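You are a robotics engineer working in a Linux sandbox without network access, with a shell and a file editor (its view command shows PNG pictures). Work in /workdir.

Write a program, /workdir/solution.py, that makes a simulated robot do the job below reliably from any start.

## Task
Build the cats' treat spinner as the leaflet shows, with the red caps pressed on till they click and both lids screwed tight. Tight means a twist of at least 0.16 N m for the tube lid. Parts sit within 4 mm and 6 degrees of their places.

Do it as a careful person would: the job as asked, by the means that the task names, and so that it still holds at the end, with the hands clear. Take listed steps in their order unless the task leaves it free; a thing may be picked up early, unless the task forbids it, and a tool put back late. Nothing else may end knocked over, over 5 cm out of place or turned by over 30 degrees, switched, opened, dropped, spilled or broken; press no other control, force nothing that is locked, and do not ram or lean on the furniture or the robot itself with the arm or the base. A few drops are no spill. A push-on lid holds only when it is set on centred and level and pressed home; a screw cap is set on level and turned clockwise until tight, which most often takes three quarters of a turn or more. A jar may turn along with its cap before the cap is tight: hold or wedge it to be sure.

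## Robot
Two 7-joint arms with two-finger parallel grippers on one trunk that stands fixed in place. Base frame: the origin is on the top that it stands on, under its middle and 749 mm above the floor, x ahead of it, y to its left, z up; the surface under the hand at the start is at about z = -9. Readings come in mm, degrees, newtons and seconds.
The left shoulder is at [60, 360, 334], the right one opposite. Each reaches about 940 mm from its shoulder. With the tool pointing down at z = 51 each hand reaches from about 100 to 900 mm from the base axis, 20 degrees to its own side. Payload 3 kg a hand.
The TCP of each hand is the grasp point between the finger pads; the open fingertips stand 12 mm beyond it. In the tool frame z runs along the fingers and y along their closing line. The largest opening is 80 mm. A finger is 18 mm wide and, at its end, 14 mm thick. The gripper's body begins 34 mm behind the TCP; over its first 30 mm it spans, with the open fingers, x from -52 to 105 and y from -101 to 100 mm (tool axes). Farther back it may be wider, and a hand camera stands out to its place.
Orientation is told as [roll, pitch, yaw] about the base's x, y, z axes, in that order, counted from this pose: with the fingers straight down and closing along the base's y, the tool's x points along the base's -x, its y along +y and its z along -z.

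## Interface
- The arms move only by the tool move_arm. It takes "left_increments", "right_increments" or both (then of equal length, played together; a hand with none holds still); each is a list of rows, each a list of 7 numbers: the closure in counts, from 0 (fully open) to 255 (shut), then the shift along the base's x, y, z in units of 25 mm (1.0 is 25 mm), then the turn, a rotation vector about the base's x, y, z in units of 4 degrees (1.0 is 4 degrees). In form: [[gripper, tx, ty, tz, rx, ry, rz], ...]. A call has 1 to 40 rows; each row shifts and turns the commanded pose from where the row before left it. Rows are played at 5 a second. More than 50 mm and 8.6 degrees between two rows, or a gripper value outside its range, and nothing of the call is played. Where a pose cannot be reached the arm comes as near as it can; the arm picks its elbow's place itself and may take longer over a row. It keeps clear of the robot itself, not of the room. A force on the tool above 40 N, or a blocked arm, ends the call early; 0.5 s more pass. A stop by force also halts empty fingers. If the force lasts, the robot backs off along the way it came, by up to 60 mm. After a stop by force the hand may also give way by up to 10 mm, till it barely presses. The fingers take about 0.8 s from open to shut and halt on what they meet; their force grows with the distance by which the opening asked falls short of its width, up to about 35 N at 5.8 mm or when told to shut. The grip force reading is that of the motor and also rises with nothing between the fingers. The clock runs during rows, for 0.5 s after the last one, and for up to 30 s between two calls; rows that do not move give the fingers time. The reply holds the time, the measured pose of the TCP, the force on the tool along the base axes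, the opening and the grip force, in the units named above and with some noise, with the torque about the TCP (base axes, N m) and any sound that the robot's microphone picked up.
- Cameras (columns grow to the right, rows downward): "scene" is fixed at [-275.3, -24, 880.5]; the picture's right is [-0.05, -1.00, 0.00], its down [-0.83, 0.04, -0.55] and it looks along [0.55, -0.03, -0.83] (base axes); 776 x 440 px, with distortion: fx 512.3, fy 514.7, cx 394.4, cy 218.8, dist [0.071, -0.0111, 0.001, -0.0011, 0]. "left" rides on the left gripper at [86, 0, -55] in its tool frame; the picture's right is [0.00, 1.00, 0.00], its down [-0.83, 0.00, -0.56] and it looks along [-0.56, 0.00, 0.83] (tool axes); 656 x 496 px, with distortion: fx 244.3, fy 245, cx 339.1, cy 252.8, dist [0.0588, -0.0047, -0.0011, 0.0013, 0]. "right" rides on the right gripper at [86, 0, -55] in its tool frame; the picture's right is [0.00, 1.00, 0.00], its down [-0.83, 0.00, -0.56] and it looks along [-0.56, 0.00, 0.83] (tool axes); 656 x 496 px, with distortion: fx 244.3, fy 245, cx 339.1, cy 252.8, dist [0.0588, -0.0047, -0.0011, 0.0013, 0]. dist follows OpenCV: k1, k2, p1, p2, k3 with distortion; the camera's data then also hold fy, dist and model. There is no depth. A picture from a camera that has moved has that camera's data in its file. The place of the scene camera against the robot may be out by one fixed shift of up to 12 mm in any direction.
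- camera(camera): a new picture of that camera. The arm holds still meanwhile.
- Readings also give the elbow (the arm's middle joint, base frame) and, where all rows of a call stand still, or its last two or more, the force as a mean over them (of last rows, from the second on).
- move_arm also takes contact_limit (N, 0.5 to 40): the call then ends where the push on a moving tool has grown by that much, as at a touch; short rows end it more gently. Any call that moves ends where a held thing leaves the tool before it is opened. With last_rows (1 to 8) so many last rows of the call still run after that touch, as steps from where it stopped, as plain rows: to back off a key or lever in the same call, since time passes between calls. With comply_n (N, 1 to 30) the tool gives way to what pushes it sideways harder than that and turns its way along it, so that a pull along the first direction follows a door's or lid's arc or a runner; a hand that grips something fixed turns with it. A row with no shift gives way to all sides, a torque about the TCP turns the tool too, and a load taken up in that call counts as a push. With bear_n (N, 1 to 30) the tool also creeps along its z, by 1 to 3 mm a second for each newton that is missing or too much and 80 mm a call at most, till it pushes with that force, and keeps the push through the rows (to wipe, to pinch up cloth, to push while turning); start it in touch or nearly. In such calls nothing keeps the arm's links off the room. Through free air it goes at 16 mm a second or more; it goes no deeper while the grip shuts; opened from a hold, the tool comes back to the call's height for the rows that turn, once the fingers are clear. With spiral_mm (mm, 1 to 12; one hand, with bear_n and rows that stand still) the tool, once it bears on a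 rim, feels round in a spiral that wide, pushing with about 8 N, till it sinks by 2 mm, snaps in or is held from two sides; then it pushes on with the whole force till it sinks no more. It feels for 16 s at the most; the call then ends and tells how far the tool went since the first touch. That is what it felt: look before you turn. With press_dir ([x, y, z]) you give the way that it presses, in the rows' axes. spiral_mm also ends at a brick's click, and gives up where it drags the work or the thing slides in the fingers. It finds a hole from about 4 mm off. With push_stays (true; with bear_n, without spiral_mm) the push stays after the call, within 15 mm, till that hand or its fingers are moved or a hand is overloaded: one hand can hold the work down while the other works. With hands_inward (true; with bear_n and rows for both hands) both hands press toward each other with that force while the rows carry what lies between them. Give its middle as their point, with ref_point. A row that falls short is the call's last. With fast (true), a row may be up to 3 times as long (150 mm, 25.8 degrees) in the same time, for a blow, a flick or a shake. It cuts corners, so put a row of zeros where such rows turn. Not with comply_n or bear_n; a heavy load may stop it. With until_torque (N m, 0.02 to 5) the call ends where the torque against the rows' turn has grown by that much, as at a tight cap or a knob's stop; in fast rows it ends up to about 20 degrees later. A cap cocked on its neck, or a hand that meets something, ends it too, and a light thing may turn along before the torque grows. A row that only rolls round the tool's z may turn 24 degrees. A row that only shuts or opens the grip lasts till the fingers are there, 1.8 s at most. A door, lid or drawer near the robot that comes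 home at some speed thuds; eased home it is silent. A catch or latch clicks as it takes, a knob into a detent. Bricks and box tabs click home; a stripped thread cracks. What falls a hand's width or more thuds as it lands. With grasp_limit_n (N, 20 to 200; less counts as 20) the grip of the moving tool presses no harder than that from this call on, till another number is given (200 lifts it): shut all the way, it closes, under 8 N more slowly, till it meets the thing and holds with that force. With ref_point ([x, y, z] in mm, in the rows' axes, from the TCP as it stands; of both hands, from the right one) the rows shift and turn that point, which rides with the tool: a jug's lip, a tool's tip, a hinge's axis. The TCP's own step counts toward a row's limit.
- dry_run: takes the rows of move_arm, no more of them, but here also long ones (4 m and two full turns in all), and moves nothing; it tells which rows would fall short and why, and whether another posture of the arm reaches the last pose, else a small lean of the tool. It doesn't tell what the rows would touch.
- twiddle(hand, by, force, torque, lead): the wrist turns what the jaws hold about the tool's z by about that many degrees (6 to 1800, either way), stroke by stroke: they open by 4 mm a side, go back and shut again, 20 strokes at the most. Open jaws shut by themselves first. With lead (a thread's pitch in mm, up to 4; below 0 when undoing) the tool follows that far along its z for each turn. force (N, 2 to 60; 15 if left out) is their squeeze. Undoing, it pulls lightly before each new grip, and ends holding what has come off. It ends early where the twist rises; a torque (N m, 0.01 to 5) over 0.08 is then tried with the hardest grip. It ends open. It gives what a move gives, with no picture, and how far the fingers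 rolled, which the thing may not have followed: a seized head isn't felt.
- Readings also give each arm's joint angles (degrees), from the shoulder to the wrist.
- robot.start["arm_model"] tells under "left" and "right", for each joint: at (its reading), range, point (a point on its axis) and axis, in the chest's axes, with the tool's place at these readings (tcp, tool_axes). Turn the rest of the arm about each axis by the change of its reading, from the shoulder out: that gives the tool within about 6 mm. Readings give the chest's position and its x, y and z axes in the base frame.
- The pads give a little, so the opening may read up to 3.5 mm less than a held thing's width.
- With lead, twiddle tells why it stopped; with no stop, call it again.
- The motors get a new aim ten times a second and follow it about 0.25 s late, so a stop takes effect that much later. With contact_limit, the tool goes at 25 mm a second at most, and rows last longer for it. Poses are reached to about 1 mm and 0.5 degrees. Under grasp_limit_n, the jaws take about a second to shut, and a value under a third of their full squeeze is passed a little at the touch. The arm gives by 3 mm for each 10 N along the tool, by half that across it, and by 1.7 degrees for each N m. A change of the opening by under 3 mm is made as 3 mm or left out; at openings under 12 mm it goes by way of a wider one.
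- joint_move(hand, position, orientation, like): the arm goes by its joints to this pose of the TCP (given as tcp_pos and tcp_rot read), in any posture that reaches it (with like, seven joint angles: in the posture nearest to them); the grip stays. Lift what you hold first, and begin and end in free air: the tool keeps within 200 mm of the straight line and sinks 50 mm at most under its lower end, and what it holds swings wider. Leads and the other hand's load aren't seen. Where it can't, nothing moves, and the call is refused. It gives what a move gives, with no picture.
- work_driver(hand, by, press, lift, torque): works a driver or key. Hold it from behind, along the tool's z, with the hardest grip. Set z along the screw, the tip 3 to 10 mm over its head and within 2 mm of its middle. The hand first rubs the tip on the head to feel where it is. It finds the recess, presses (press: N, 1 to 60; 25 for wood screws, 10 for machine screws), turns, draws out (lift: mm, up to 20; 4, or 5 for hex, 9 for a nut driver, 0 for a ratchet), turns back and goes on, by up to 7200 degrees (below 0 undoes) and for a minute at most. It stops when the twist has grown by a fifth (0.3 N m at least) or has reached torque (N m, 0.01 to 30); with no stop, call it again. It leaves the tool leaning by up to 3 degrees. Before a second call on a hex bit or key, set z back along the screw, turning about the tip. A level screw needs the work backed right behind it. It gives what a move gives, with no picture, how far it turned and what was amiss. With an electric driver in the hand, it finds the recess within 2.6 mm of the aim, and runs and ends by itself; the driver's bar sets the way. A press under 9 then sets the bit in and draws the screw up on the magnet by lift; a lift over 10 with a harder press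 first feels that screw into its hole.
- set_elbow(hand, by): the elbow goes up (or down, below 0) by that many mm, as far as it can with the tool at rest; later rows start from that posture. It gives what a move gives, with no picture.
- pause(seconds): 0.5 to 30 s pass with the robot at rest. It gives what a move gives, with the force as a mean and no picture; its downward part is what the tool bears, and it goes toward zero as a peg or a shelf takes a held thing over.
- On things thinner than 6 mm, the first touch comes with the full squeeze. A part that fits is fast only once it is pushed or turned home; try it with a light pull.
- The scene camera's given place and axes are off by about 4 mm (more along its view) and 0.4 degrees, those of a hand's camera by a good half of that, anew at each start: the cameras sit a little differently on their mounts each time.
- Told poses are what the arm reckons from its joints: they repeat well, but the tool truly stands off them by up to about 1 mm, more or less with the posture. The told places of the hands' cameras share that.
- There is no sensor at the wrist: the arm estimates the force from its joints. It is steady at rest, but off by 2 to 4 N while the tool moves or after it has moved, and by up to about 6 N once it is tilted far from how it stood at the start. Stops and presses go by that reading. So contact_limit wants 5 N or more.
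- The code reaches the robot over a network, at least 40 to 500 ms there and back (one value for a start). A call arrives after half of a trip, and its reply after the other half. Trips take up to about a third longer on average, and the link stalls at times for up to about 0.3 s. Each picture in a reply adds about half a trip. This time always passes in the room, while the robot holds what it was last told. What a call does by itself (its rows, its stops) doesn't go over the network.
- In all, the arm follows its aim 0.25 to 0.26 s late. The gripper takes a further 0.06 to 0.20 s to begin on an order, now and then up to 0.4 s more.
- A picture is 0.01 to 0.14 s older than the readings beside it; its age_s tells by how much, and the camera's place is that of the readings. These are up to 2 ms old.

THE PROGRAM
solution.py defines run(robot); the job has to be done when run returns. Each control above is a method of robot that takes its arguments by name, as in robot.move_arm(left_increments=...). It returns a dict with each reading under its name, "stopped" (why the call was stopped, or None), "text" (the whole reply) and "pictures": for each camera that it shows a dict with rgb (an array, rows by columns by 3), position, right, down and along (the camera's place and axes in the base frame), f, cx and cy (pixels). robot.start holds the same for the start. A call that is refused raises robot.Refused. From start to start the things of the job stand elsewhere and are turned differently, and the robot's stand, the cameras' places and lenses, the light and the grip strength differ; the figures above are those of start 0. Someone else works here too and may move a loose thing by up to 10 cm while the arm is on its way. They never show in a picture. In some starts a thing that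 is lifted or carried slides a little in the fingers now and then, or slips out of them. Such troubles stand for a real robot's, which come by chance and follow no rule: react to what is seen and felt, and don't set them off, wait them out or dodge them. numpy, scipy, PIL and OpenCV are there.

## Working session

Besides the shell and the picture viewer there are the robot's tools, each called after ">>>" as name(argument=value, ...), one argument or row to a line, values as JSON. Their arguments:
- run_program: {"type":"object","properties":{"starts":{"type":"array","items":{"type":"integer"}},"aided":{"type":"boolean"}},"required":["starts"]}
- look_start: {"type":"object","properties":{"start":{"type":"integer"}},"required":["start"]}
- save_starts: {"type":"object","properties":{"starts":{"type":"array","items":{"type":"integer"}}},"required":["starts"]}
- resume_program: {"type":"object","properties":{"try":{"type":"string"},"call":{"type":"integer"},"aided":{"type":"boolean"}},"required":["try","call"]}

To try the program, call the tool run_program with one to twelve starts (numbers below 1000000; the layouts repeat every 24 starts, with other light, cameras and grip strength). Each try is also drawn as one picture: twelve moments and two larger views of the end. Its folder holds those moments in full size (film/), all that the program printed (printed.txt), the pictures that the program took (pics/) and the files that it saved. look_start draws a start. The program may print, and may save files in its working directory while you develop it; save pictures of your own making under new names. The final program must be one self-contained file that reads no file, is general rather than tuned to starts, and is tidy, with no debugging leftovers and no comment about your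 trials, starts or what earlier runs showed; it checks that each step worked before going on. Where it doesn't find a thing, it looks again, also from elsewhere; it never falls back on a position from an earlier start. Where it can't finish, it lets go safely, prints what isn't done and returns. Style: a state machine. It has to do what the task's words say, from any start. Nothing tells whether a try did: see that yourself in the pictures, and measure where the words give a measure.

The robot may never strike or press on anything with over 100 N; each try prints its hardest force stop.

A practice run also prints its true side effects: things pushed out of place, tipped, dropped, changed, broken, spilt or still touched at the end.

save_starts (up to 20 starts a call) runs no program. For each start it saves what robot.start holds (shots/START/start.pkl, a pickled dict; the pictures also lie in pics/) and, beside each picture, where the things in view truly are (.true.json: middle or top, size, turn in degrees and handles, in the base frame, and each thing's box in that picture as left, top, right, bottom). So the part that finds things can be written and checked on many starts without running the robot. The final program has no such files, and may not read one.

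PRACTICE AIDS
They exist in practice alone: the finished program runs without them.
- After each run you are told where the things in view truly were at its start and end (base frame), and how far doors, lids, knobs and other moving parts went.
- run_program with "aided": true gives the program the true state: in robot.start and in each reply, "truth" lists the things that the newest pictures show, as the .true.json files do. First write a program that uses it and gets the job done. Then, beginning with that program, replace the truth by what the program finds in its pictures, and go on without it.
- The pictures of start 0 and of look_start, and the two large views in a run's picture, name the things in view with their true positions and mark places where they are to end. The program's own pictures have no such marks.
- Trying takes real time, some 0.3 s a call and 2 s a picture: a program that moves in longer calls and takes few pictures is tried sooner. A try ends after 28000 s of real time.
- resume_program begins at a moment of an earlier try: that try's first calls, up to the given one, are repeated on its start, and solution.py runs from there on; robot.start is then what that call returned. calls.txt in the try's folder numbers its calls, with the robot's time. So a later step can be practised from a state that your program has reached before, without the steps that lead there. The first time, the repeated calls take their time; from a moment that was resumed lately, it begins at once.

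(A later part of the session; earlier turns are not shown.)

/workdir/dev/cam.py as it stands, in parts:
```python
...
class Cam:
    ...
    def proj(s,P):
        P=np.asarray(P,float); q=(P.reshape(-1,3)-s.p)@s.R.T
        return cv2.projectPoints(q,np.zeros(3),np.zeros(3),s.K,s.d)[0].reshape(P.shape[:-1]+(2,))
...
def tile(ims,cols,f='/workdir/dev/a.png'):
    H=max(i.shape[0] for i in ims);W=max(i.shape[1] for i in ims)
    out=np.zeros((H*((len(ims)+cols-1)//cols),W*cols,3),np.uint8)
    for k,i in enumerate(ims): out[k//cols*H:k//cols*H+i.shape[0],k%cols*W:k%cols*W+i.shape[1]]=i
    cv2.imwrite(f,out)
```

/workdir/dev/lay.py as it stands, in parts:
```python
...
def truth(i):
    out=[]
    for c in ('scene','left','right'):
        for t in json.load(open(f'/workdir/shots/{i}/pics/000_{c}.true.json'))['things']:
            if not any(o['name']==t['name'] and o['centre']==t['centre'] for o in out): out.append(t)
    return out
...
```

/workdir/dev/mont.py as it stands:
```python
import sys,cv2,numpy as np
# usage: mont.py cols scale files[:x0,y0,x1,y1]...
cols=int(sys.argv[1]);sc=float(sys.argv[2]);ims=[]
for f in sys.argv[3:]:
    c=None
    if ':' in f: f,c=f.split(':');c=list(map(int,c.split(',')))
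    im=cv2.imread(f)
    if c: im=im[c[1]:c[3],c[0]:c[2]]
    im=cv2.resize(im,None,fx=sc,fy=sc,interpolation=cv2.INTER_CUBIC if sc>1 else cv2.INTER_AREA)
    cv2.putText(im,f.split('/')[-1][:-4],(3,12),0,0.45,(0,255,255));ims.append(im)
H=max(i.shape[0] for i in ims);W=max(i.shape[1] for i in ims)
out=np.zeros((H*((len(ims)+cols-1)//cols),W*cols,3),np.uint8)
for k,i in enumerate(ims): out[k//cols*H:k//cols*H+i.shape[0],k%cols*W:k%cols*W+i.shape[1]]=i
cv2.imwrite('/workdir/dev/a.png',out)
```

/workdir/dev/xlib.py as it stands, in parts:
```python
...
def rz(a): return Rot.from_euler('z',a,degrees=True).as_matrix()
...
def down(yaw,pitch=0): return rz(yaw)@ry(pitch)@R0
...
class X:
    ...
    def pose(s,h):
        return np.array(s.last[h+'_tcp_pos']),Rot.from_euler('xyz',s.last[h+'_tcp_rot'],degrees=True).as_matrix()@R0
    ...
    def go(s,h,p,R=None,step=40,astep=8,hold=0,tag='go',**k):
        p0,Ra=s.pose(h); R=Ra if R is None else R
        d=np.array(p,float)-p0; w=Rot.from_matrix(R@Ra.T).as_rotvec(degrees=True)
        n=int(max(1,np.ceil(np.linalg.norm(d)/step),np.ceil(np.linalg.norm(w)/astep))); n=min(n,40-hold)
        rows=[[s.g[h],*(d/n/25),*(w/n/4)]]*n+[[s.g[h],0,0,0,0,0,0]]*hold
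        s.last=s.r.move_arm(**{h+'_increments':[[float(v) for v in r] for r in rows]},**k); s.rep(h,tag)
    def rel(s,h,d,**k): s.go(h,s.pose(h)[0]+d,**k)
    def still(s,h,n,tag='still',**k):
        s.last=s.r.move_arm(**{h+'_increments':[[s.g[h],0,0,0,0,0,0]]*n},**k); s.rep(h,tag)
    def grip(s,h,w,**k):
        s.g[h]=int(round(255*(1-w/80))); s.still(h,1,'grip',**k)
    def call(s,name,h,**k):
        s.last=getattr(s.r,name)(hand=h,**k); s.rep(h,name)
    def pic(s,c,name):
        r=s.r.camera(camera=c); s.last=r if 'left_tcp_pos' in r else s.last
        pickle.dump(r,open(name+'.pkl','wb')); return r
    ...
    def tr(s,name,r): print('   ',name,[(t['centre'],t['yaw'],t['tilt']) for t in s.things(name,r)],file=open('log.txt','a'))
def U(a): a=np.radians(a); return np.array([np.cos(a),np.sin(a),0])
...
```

View /workdir/dev/a.png

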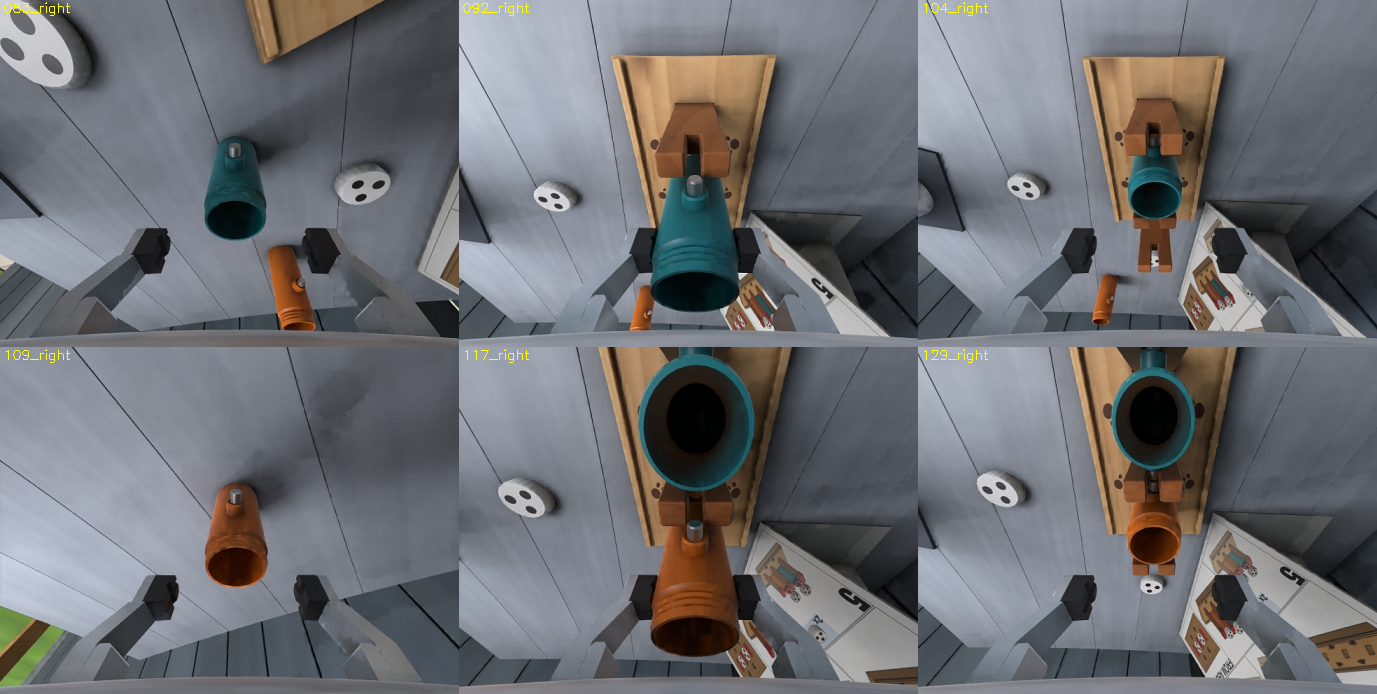

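```bash
cd /workdir; cat dev/xlib.py > solution.py; cat >> solution.py <<'E'
def run(robot):
    x=X(robot); T=-3.6; h='left'
    B=np.array([461,-145,T]); by=-69
    x.call('joint_move','right',position=[300,-600,350],orientation=[0,0,-45],like=[-45,-40,0,155,0,65,0])
    for k,(c,yaw) in enumerate([((585,181),-65),((393,309),15),((331,311),-61)]):
        g=np.array([*c,T+15.5])
        x.go(h,g+Z*200,down(yaw)); x.grip(h,62); x.go(h,g+Z*30,down(yaw)); x.go(h,g,down(yaw),contact_limit=6); x.grip(h,0)
        x.rel(h,Z*200)
        m=B+U(by)*(78*(1-k))+Z*(142+15.5)+[np.zeros(3),U(by)*1.5,U(by+90)*2.5][k]
        x.go(h,m+Z*60,down(by)); x.go(h,m+Z*6,down(by),hold=2); x.go(h,m+Z*3,down(by),hold=2,tag='hover'); x.pic(h,'a')
        for j in range(8):
            x.rel(h,-Z*3,step=1.5,hold=2,contact_limit=25,tag='in')
            if x.last['stopped'] or 'click' in x.last['text'] or (j<4 and x.last['left_wrist_force'][2]>10): break
        if x.pose(h)[0][2]>m[2]-4: x.still(h,10,bear_n=25,spiral_mm=4,press_dir=[0,0,-1],tag='spiral')
        x.grip(h,62); x.rel(h,Z*45);  r=x.pic(h,f'j{k}'); x.tr('cap',r);x.tr('board',r)
        x.rel(h,Z*40)
    x.go(h,[400,250,300],down(0))
    h='right'
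    for k,(c,yaw) in enumerate([((556,-411),21)]):
        g=np.array([*c,T+19])
        x.go(h,g+Z*200,down(yaw)); x.go(h,g+Z*40,down(yaw),hold=2); x.go(h,g,down(yaw),contact_limit=6); x.grip(h,0)
        x.rel(h,Z*200)
        m=B+U(by)*(39*(2*k-1))+Z*(153+19)
        x.go(h,m+Z*50,down(yaw)); x.go(h,m+Z*8,down(yaw),hold=2); x.go(h,m+Z*3,down(yaw),hold=2,tag='hover'); x.pic(h,'a')
        for j in range(8):
            x.rel(h,-Z*2,step=1,hold=2,contact_limit=8,tag='in')
            if x.last['stopped'] or x.last['right_wrist_force'][2]>6: break
        r=x.pic(h,'a'); x.tr('tube',r)
        for j in range(4):
            x.go(h,x.pose(h)[0],rz(-30)@x.pose(h)[1],astep=6,bear_n=5,until_torque=0.3,tag='turn')
        r=x.pic(h,'a'); x.tr('tube',r)
        for j in range(2):
            x.call('twiddle',h,by=720,force=30,torque=0.3,lead=3); r=x.pic(h,'a'); x.tr('tube',r)
        x.grip(h,70); x.rel(h,Z*60);  r=x.pic(h,f'j{k}'); x.tr('tube',r);x.tr('board',r)
        x.rel(h,Z*60)
E
```

```text
(no output)
```

>>> resume_program(
  try="006_start1",
  call=102,
  aided=true,
)

```text
start 1: the program ran to its end; ended at 457 s after 90 calls; force stops 0; side effects: none; picture: runs/007_start1/film.png
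truly, at the start (base frame, mm): spinner board middle [461.0, -145.0, 13.0], turned -69.0 degrees; slotted upright middle [180.0, 178.0, 4.0], turned -14.0 degrees; slotted upright middle [337.0, 115.0, 4.0], turned 4.0 degrees; slotted upright middle [261.0, -87.0, 4.0], turned 25.0 degrees; treat tube middle [413.0, -370.0, 44.0], turned -92.0 degrees; treat tube middle [482.0, -557.0, 44.0], turned 73.0 degrees; end cap middle [585.0, 181.0, 5.0], turned -65.0 degrees; end cap middle [393.0, 309.0, 5.0], turned 15.0 degrees; end cap middle [331.0, 311.0, 5.0], turned 119.0 degrees; tube lid middle [556.0, -411.0, 4.0], turned 28.0 degrees; tube lid middle [278.0, -278.0, 4.0], turned -171.0 degrees; leaflet middle [742.0, -372.0, 129.0], turned -72.0 degrees
truly, at the end (base frame, mm): spinner board middle [461.0, -145.0, 13.0], turned -69.0 degrees; slotted upright middle [433.0, -73.0, 71.0], turned -69.0 degrees; slotted upright middle [489.0, -218.0, 71.0], turned -69.0 degrees; slotted upright middle [461.0, -145.0, 71.0], turned -69.0 degrees; treat tube middle [447.0, -109.0, 102.0], turned -69.0 degrees; treat tube middle [475.0, -181.0, 102.0], turned 112.0 degrees; end cap middle [489.0, -218.0, 138.0], turned -69.0 degrees; end cap middle [461.0, -145.0, 138.0], turned -69.0 degrees; end cap middle [433.0, -73.0, 138.0], turned 111.0 degrees; tube lid middle [447.0, -109.0, 145.0], turned -152.0 degrees; tube lid middle [278.0, -278.0, 4.0], turned -171.0 degrees; leaflet middle [742.0, -372.0, 129.0], turned -72.0 degrees
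```

```bash
cd /workdir/runs/007*; cut -c1-330 log.txt; tail -1 calls.txt; cd pics;  python3 /workdir/dev/mont.py 4 0.6 $(ls *.png | tail -n 8)
```

```text
joint_move 211.3 [300.0, -600.3, 350.2] [-0.1, 0.0, -45.0] F [1.2, 0.1, -1.2] M [0.09, 0.24, 0.2] o 70.0 []
grip 216.1 [583.9, 181.8, 212.0] [-0.1, 0.1, -64.9] F [-0.6, -1.9, 0.0] M [0.38, -0.29, -0.39] o 61.9 []
grip 222.3 [585.0, 181.9, 12.3] [0.1, -0.1, -64.9] F [0.1, -0.5, 0.5] M [0.27, -0.16, 0.13] o 46.2 []
hover 230.6 [489.6, -217.6, 157.0] [-0.2, -0.1, -68.7] F [0.1, 0.4, 0.8] M [0.07, -0.31, 0.09] o 46.2 []
in 233.0 [489.6, -217.7, 154.1] [-0.2, -0.1, -68.7] F [-1.0, -0.1, 0.6] M [0.03, -0.39, 0.12] o 46.2 []
in 234.8 [489.1, -217.2, 150.6] [-0.2, -0.1, -68.7] F [-0.4, -0.1, 0.3] M [-0.08, -0.32, 0.12] o 46.2 []
in 236.5 [489.1, -217.3, 148.4] [-0.2, -0.1, -68.7] F [0.5, 0.1, 0.5] M [0.09, -0.2, 0.27] o 46.2 []
in 238.3 [489.3, -217.7, 146.7] [-0.1, -0.1, -68.7] F [0.8, 0.7, 2.9] M [0.04, -0.28, 0.36] o 46.2 []
in 240.1 [489.8, -218.2, 146.5] [-0.1, -0.2, -68.7] F [0.8, 0.8, 7.6] M [0.13, -0.26, 0.37] o 46.2 []
in 241.8 [490.1, -218.3, 146.4] [-0.1, -0.4, -68.7] F [-0.5, 0.3, 12.8] M [0.07, -0.33, 0.32] o 46.2 []
in 243.6 [490.5, -219.1, 146.1] [0.0, -0.5, -68.7] F [-0.5, 0.6, 17.5] M [0.08, -0.29, 0.32] o 46.2 []
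in 245.4 [490.3, -219.2, 145.3] [0.0, -0.2, -68.7] F [-1.5, 1.5, 21.1] M [0.46, -0.18, 0.24] o 46.2 ['heard: snap']
grip 247.7 [490.2, -218.1, 145.5] [-0.2, 0.4, -68.6] F [0.1, -0.7, 0.7] M [0.21, -0.32, -0.16] o 62.2 []
    cap [([489.0, -218.0, 138.0], -69.0, 0), ([393.0, 309.0, 5.0], 15.0, 0), ([331.0, 311.0, 5.0], 119.0, 0)]
    board [([461.0, -145.0, 13.0], -69.0, 0)]
grip 256.9 [392.0, 308.6, 211.3] [-0.2, -0.2, 14.9] F [-1.3, 0.2, -0.2] M [0.07, -0.47, 0.07] o 62.2 []
grip 263.3 [392.7, 309.0, 12.1] [-0.1, 0.1, 14.9] F [0.8, -0.5, 1.7] M [0.26, -0.27, 0.15] o 46.2 []
hover 273.5 [461.5, -146.8, 157.0] [0.2, 0.2, -69.1] F [0.2, -1.3, -2.5] M [0.38, -0.29, -0.05] o 46.2 []
in 275.9 [461.7, -146.8, 154.0] [0.2, 0.2, -69.1] F [0.8, -1.8, -1.5] M [0.39, -0.26, 0.06] o 46.2 []
in 277.7 [462.1, -147.5, 154.0] [0.1, 0.1, -69.1] F [-0.2, -1.4, 4.0] M [0.33, -0.19, 0.01] o 46.2 []
in 279.4 [462.0, -147.6, 153.9] [0.1, 0.1, -69.1] F [0.2, -1.0, 10.5] M [0.37, -0.04, -0.09] o 46.2 []
spiral 291.3 [461.0, -144.3, 145.0] [0.2, -0.5, -68.7] F [0.9, 0.1, 2.0] M [0.19, 0.03, -0.04] o 46.2 ['the left tool went since the first touch: [-0.8, 3.1, -9.0]', 'heard: snap', 'stopped in row 10 (left hand): it sank and bears again, or is held from two sides; the commanded pose is now t']
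grip 292.9 [460.9, -144.3, 145.0] [0.2, -0.5, -68.7] F [2.1, -0.4, -0.4] M [0.09, -0.12, -0.05] o 62.2 []
    cap [([489.0, -218.0, 138.0], -69.0, 0), ([461.0, -145.0, 138.0], -69.0, 0), ([331.0, 311.0, 5.0], 119.0, 0)]
    board [([461.0, -145.0, 13.0], -69.0, 0)]
grip 300.9 [331.2, 310.1, 210.6] [0.1, -0.1, -61.0] F [2.2, -1.9, 0.0] M [0.2, -0.07, -0.04] o 62.2 []
grip 307.5 [331.4, 311.2, 11.6] [-0.2, -0.3, -61.1] F [0.1, -0.4, 0.2] M [0.19, -0.35, -0.02] o 45.9 []
hover 317.9 [435.5, -71.1, 157.1] [0.3, -0.1, -68.9] F [-1.3, -0.6, -1.8] M [0.07, -0.52, -0.09] o 45.9 []
in 320.4 [436.0, -71.5, 154.0] [0.3, -0.1, -69.0] F [-2.0, -0.3, -2.0] M [0.08, -0.55, -0.09] o 45.9 []
in 322.2 [436.1, -72.1, 153.2] [-0.2, -0.1, -69.0] F [-2.5, 0.4, 5.3] M [0.15, -0.35, -0.2] o 45.9 []
in 324.0 [435.9, -72.2, 153.1] [-0.3, -0.1, -69.0] F [-2.2, 0.4, 9.9] M [0.11, -0.26, -0.19] o 45.9 []
in 325.8 [436.5, -72.6, 153.0] [-0.6, -0.1, -69.0] F [-3.0, 1.3, 18.2] M [-0.17, 0.1, -0.25] o 45.9 []
spiral 340.3 [432.2, -76.1, 144.7] [1.4, -0.3, -68.5] F [-2.8, -0.3, 0.9] M [0.37, -0.05, -0.07] o 46.2 ['the left tool went since the first touch: [-4.5, -3.2, -8.5]', 'heard: snap', 'stopped in row 10 (left hand): it sank and bears again, or is held from two sides; the commanded pose is now t']
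grip 341.6 [433.0, -76.1, 144.5] [1.7, -0.7, -68.5] F [-1.2, -1.5, -1.0] M [0.44, -0.34, -0.04] o 62.2 []
    cap [([489.0, -217.0, 138.0], -69.0, 0), ([461.0, -145.0, 138.0], -69.0, 0), ([433.0, -73.0, 138.0], 111.0, 0)]
    board [([461.0, -145.0, 13.0], -69.0, 0)]
grip 357.8 [555.6, -411.0, 15.3] [0.0, -0.1, 20.9] F [-1.1, -0.4, 1.6] M [0.01, -0.26, 0.13] o 49.0 []
hover 365.9 [446.9, -109.1, 172.1] [0.2, 0.2, 21.3] F [-0.7, -0.8, 2.4] M [-0.06, -0.18, 0.15] o 49.0 []
in 368.3 [446.8, -109.3, 169.6] [0.2, 0.2, 21.3] F [0.4, -1.3, 1.4] M [0.01, -0.05, 0.23] o 49.0 []
in 370.0 [446.7, -109.1, 167.4] [0.2, 0.2, 21.3] F [1.0, -1.9, 1.8] M [0.03, -0.04, 0.2] o 49.0 []
in 371.8 [446.9, -109.1, 165.8] [0.2, 0.2, 21.3] F [0.4, -2.5, 3.2] M [0.14, -0.06, 0.17] o 49.0 []
in 373.5 [446.7, -109.2, 163.7] [0.2, 0.2, 21.3] F [0.7, -1.5, 2.1] M [0.01, -0.03, 0.14] o 49.0 []
in 375.3 [446.7, -109.1, 161.1] [0.2, 0.2, 21.3] F [1.7, -1.3, 2.4] M [-0.07, 0.07, 0.18] o 49.0 []
in 377.0 [446.9, -109.0, 160.9] [0.1, 0.2, 21.3] F [0.5, -0.6, 6.1] M [-0.22, 0.06, 0.16] o 49.0 []
    tube [([447.0, -109.0, 102.0], -68.0, 0), ([475.0, -181.0, 102.0], 111.0, 0), ([448.0, -109.0, 150.0], 28.0, 0), ([278.0, -278.0, 4.0], -171.0, 0)]
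turn 379.7 [447.7, -108.7, 160.6] [0.1, 0.2, -8.7] F [-0.9, -2.0, 5.6] M [0.09, -0.08, 0.09] o 49.0 []
turn 381.7 [447.5, -108.7, 160.4] [0.1, 0.1, -38.6] F [0.4, -1.1, 4.4] M [0.0, 0.01, 0.2] o 49.0 []
turn 383.7 [447.4, -109.1, 160.2] [0.2, 0.2, -68.7] F [0.2, -0.2, 3.8] M [-0.16, -0.08, 0.12] o 49.0 []
turn 385.3 [446.8, -109.0, 160.1] [0.3, 0.3, -85.5] F [0.2, -1.8, 3.9] M [0.03, -0.12, 0.16] o 49.0 ['right hand out of reach, approached as far as the arm can: row 3 (row 3: joint 7 at its end (1 is at the shoul']
    tube [([448.0, -109.0, 102.0], -72.0, 0), ([475.0, -181.0, 102.0], 112.0, 0), ([447.0, -110.0, 149.0], -79.0, 1), ([278.0, -278.0, 4.0], -171.0, 0)]
twiddle 436.1 [446.3, -108.8, 160.2] [-0.3, -0.4, 54.5] F [0.7, -1.8, 0.5] M [0.15, 0.0, 0.09] o 73.9 ['fingers rolled: 453.0', 'strokes: 5', 'stopped: the twist at the wrist rose to the torque asked for']
    tube [([447.0, -109.0, 102.0], -69.0, 1), ([475.0, -181.0, 102.0], 112.0, 2), ([447.0, -109.0, 145.0], -152.0, 1), ([278.0, -278.0, 4.0], -171.0, 0)]
twiddle 451.0 [446.7, -108.9, 161.1] [-0.5, -0.5, 38.5] F [1.6, -1.1, -0.9] M [-0.04, 0.07, -0.12] o 73.9 ['fingers rolled: 8.0', 'strokes: 2', 'stopped: the twist at the wrist rose to the torque asked for']
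    tube [([447.0, -109.0, 102.0], -69.0, 0), ([475.0, -181.0, 102.0], 112.0, 0), ([447.0, -109.0, 145.0], -152.0, 0), ([278.0, -278.0, 4.0], -171.0, 0)]
grip 453.1 [446.7, -108.9, 161.1] [-0.5, -0.5, 38.5] F [1.6, -1.0, -0.9] M [-0.04, 0.05, -0.12] o 70.0 []
    tube [([447.0, -109.0, 102.0], -69.0, 0), ([475.0, -181.0, 102.0], 112.0, 0), ([447.0, -109.0, 145.0], -152.0, 0), ([278.0, -278.0, 4.0], -171.0, 0)]
    board [([461.0, -145.0, 13.0], -69.0, 0)]
192 456.5 s move_arm
```

View /workdir/dev/a.png

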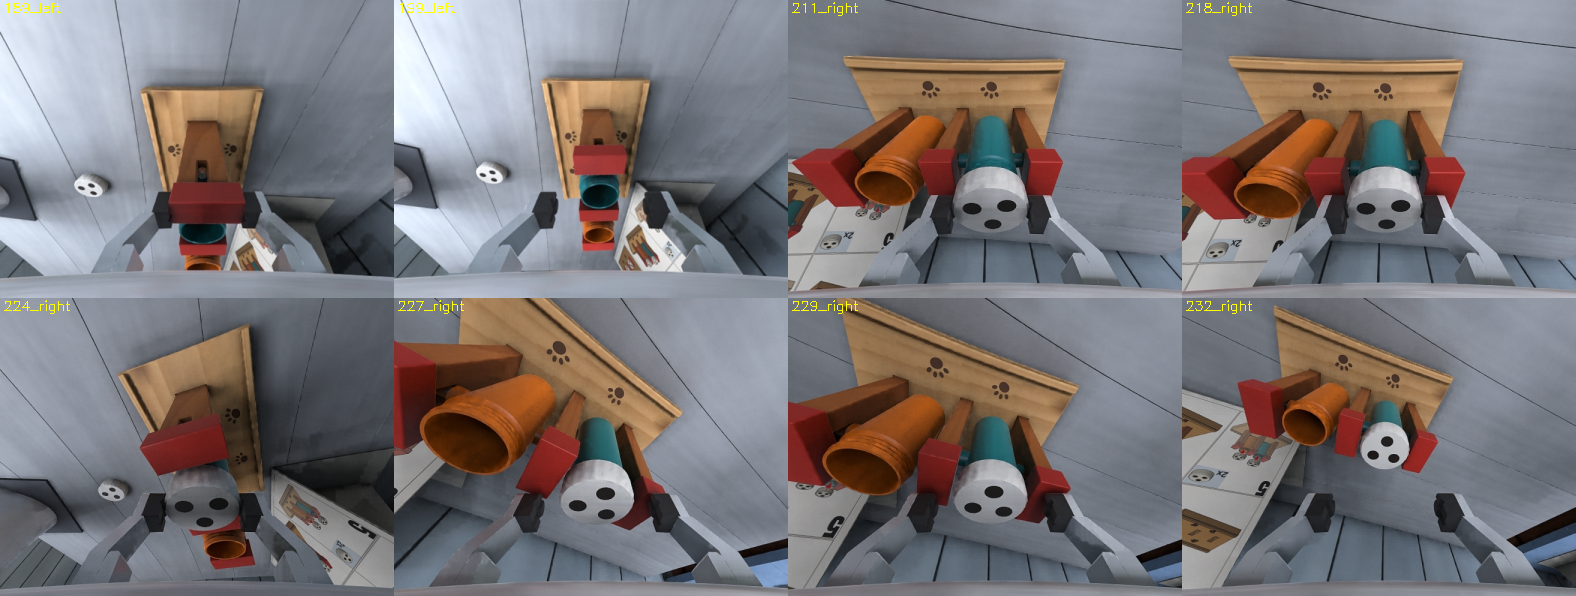

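```bash
cd /workdir
cat > dev/t.py <<'E'
from cam import *
ims=[]
for i in (0,2,4,17,8,16):
    c=Cam(f'/workdir/shots/{i}/pics/000_scene.png'); print(i,c.p)
    im=c.im.copy()
    u=c.proj([0,0,40.]).astype(int)
    x0=int(np.clip(u[0]-110,0,776-220));y0=int(np.clip(u[1]-130,0,440-200))
    im=cv2.resize(im[y0:y0+200,x0:x0+220],None,fx=2.5,fy=2.5,interpolation=cv2.INTER_CUBIC)
    P=lambda p:tuple(((c.proj(p)-[x0,y0]+.5)*2.5).astype(int).tolist())
    for z in range(0,400,50): cv2.circle(im,P([0,0,z]),2,(0,255,0),-1)
    for x in range(-100,101,50): cv2.circle(im,P([x,0,0]),2,(0,0,255),-1); cv2.circle(im,P([0,x,0]),2,(255,255,0),-1)
    print(x0,y0)
    ims.append(im)
tile(ims,3)
E
cd dev; python3 t.py
```

```text
0 [-275.3  -24.   880.5]
261 230
2 [ 295.4 -668.3  909.5]
40 61
4 [-360.7  353.3  665. ]
291 200
17 [ -81.2 -988.6  484.9]
40 114
8 [-217.2  185.8  836.8]
317 240
16 [  44.7   -4.2 1150.3]
278 178
```

View /workdir/dev/a.png

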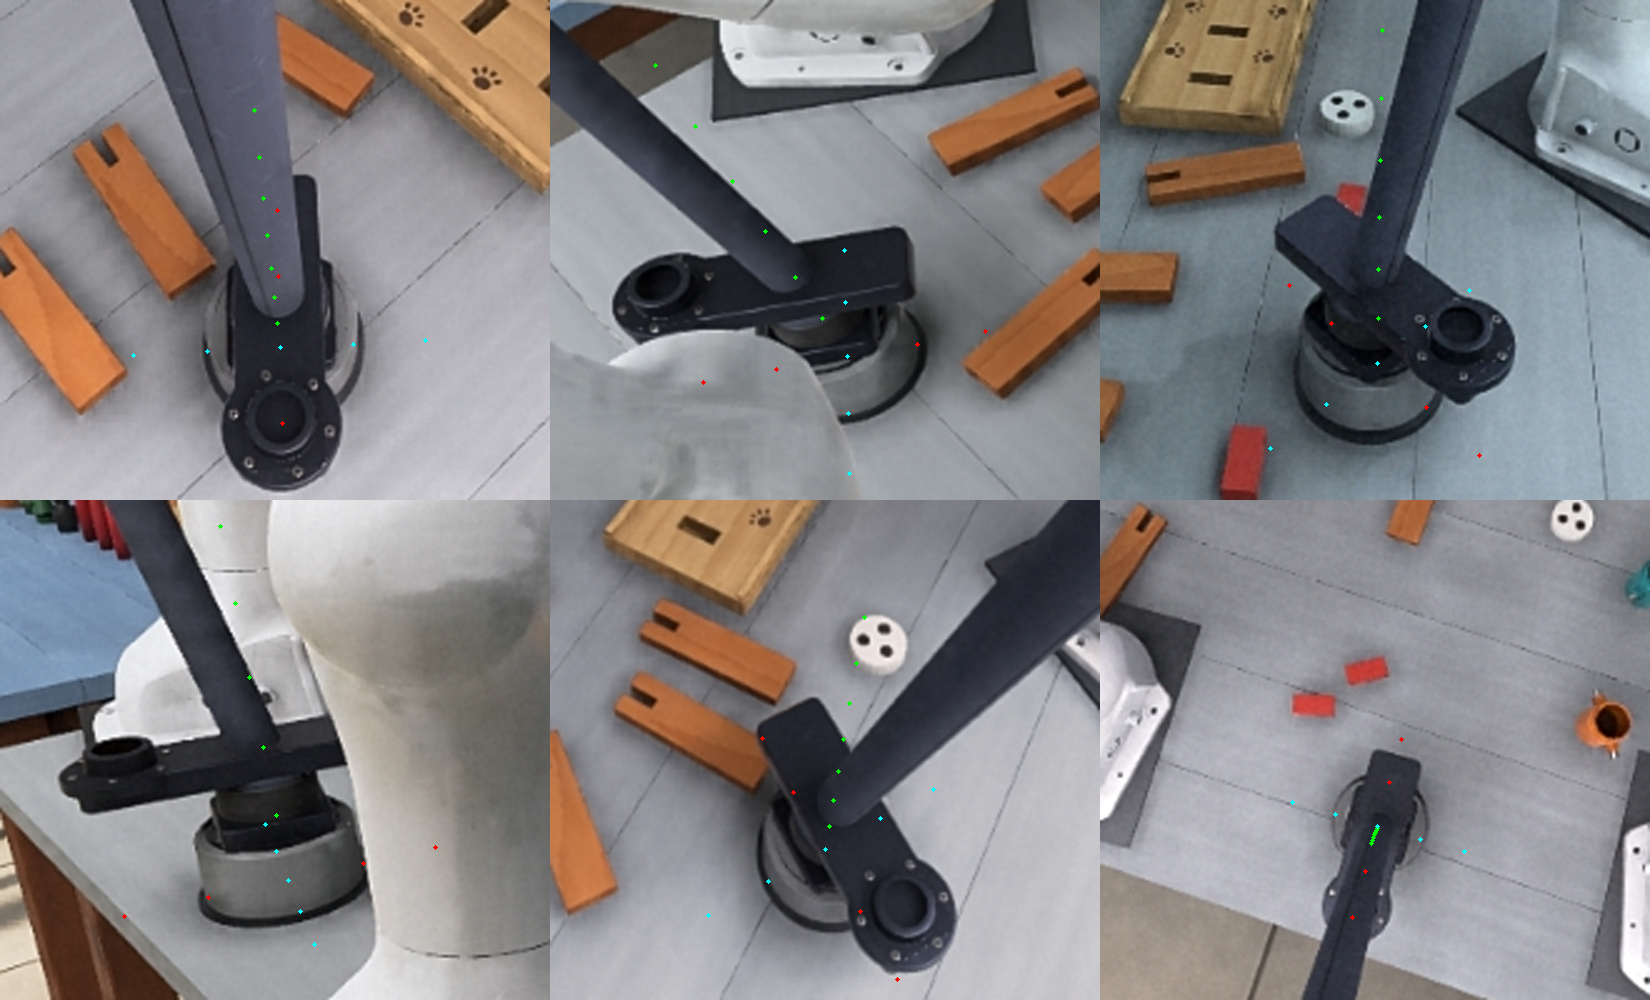

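```bash
cd /workdir; cat > dev/t.py <<'E'
from cam import *
from lay import truth
ims=[]
for i,n in ((0,'scene'),(0,'left'),(11,'scene'),(4,'scene'),(16,'scene'),(16,'left'),(22,'scene'),(22,'left')):
    c=Cam(f'/workdir/shots/{i}/pics/000_{n}.png')
    k=0.25
    a,b=np.meshgrid(np.arange(400)/k,np.arange(360)/k)
    Pw=np.stack([1150-b,800-a,0*a-5],-1)
    uv=c.proj(Pw).astype(np.float32); q=(Pw-c.p)@c.R.T; uv[np.hypot(q[...,0],q[...,1])>2*q[...,2]]=-9
    im=cv2.remap(c.im,uv[...,0],uv[...,1],cv2.INTER_LINEAR)
    for x in range(-200,1200,200):
        for y in range(-800,801,200): cv2.circle(im,(int((800-y)*k),int((1150-x)*k)),1 if x or y else 3,(0,255,0),-1)
    ims.append(im)
tile(ims,4)
E
cd dev; python3 t.py
```

```text
(no output)
```

View /workdir/dev/a.png

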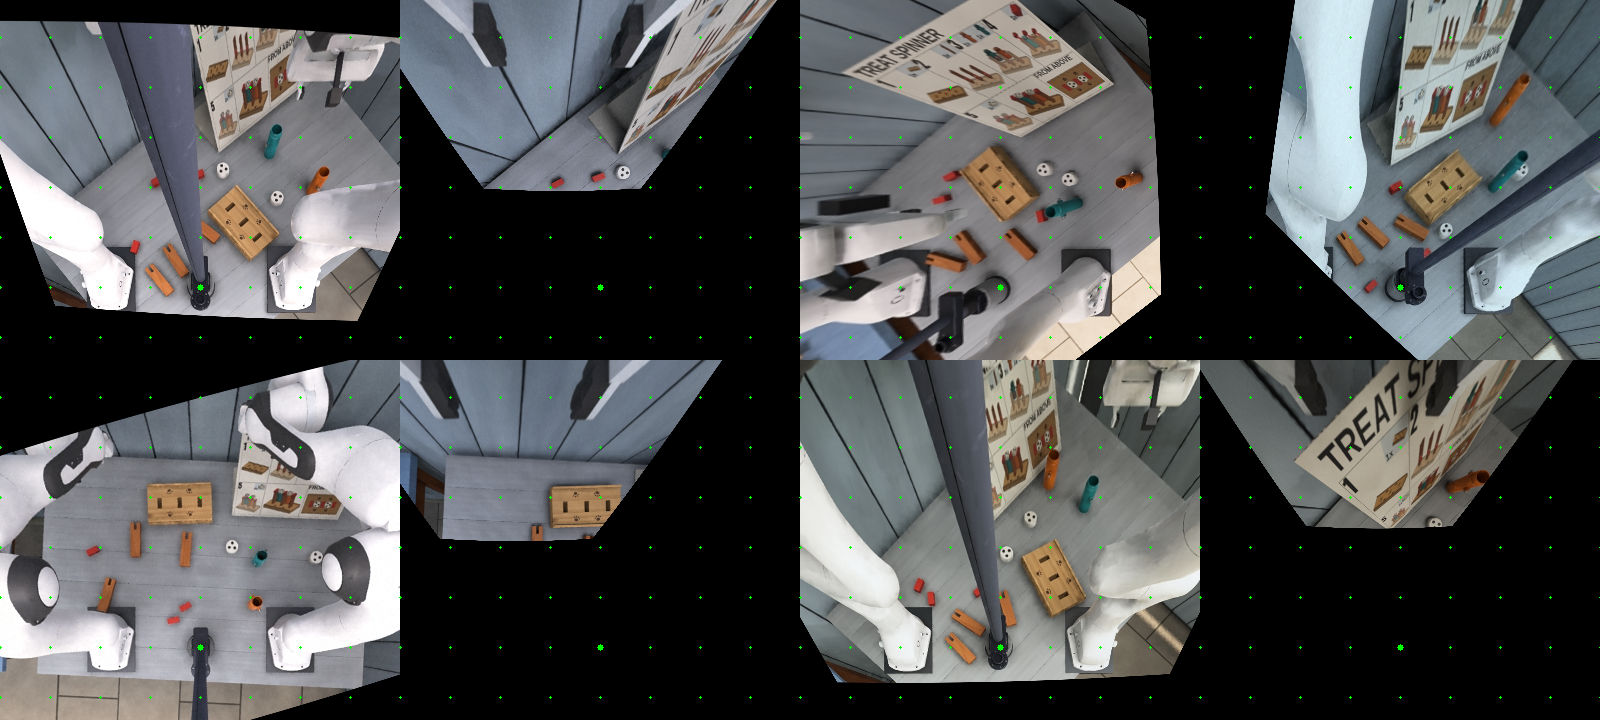

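```bash
cd /workdir
cat > dev/t.py <<'E'
from cam import *
import pickle
from scipy.spatial.transform import Rotation as Rot
ims=[]
for i in (0,1,3,4,6,16):
  s=pickle.load(open(f'/workdir/shots/{i}/start.pkl','rb'))
  for n in('left','right'):
    c=Cam(f'/workdir/shots/{i}/pics/000_{n}.png')
    R=Rot.from_euler('xyz',s[n+'_tcp_rot'],degrees=True).as_matrix()@np.diag([-1,1,-1]);p=np.array(s[n+'_tcp_pos'])
    print(i,n,((c.p-p)@R).round(1),(c.R@R)[[0,2]].round(4).tolist())
    if i>4: continue
    x0,y0=(170,305) if n=='left' else (415,305)
    im=cv2.resize(c.im[y0:y0+100,x0:x0+100],None,fx=4,fy=4,interpolation=cv2.INTER_CUBIC)
    im=(255*(im/255)**.7).astype(np.uint8)
    for x in(-9,9):
      for y in(-54,-40,40,54):
        for z in(-6,12):
          cv2.circle(im,tuple(((c.proj(p+R@[x,y,z])-[x0,y0]+.5)*4).astype(int).tolist()),2,(0,255,0),-1)
    ims.append(im)
tile(ims,4)
E
cd dev; python3 t.py
```

```text
0 left [ 84.5  -0.6 -55.3] [[0.0001, 1.0, -0.0021], [-0.5624, 0.0017, 0.8269]]
0 right [ 85.8  -1.5 -54. ] [[-0.001, 1.0, -0.0015], [-0.5622, 0.0006, 0.8269]]
1 left [ 84.5  -0.6 -55.6] [[0.001, 1.0, -0.0013], [-0.5621, 0.0017, 0.827]]
1 right [ 85.8  -1.1 -53.7] [[0.0009, 1.0, -0.0012], [-0.5617, 0.0015, 0.8273]]
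3 left [ 84.5  -0.3 -55.2] [[-0.0006, 1.0, -0.0002], [-0.5616, -0.0001, 0.8274]]
3 right [ 86.1  -1.3 -54. ] [[-0.0002, 1.0, -0.0003], [-0.5616, 0.0001, 0.8275]]
4 left [ 84.6  -0.5 -55.3] [[-0.0011, 1.0, 0.0003], [-0.5619, -0.0008, 0.8272]]
4 right [ 86.   -1.2 -54. ] [[-0.0018, 1.0, -0.0012], [-0.5611, 0.0, 0.8278]]
6 left [ 84.3  -1.  -55.8] [[-0.0006, 1.0, -0.0005], [-0.5617, 0.0001, 0.8275]]
6 right [ 85.9  -1.1 -53.8] [[0.0005, 1.0, -0.0008], [-0.5627, 0.001, 0.8266]]
16 left [ 84.5  -0.9 -55.7] [[-0.0006, 1.0, -0.0011], [-0.5625, 0.0006, 0.8268]]
16 right [ 85.8  -1.4 -53.8] [[0.001, 1.0, -0.0011], [-0.5634, 0.0014, 0.8262]]
```

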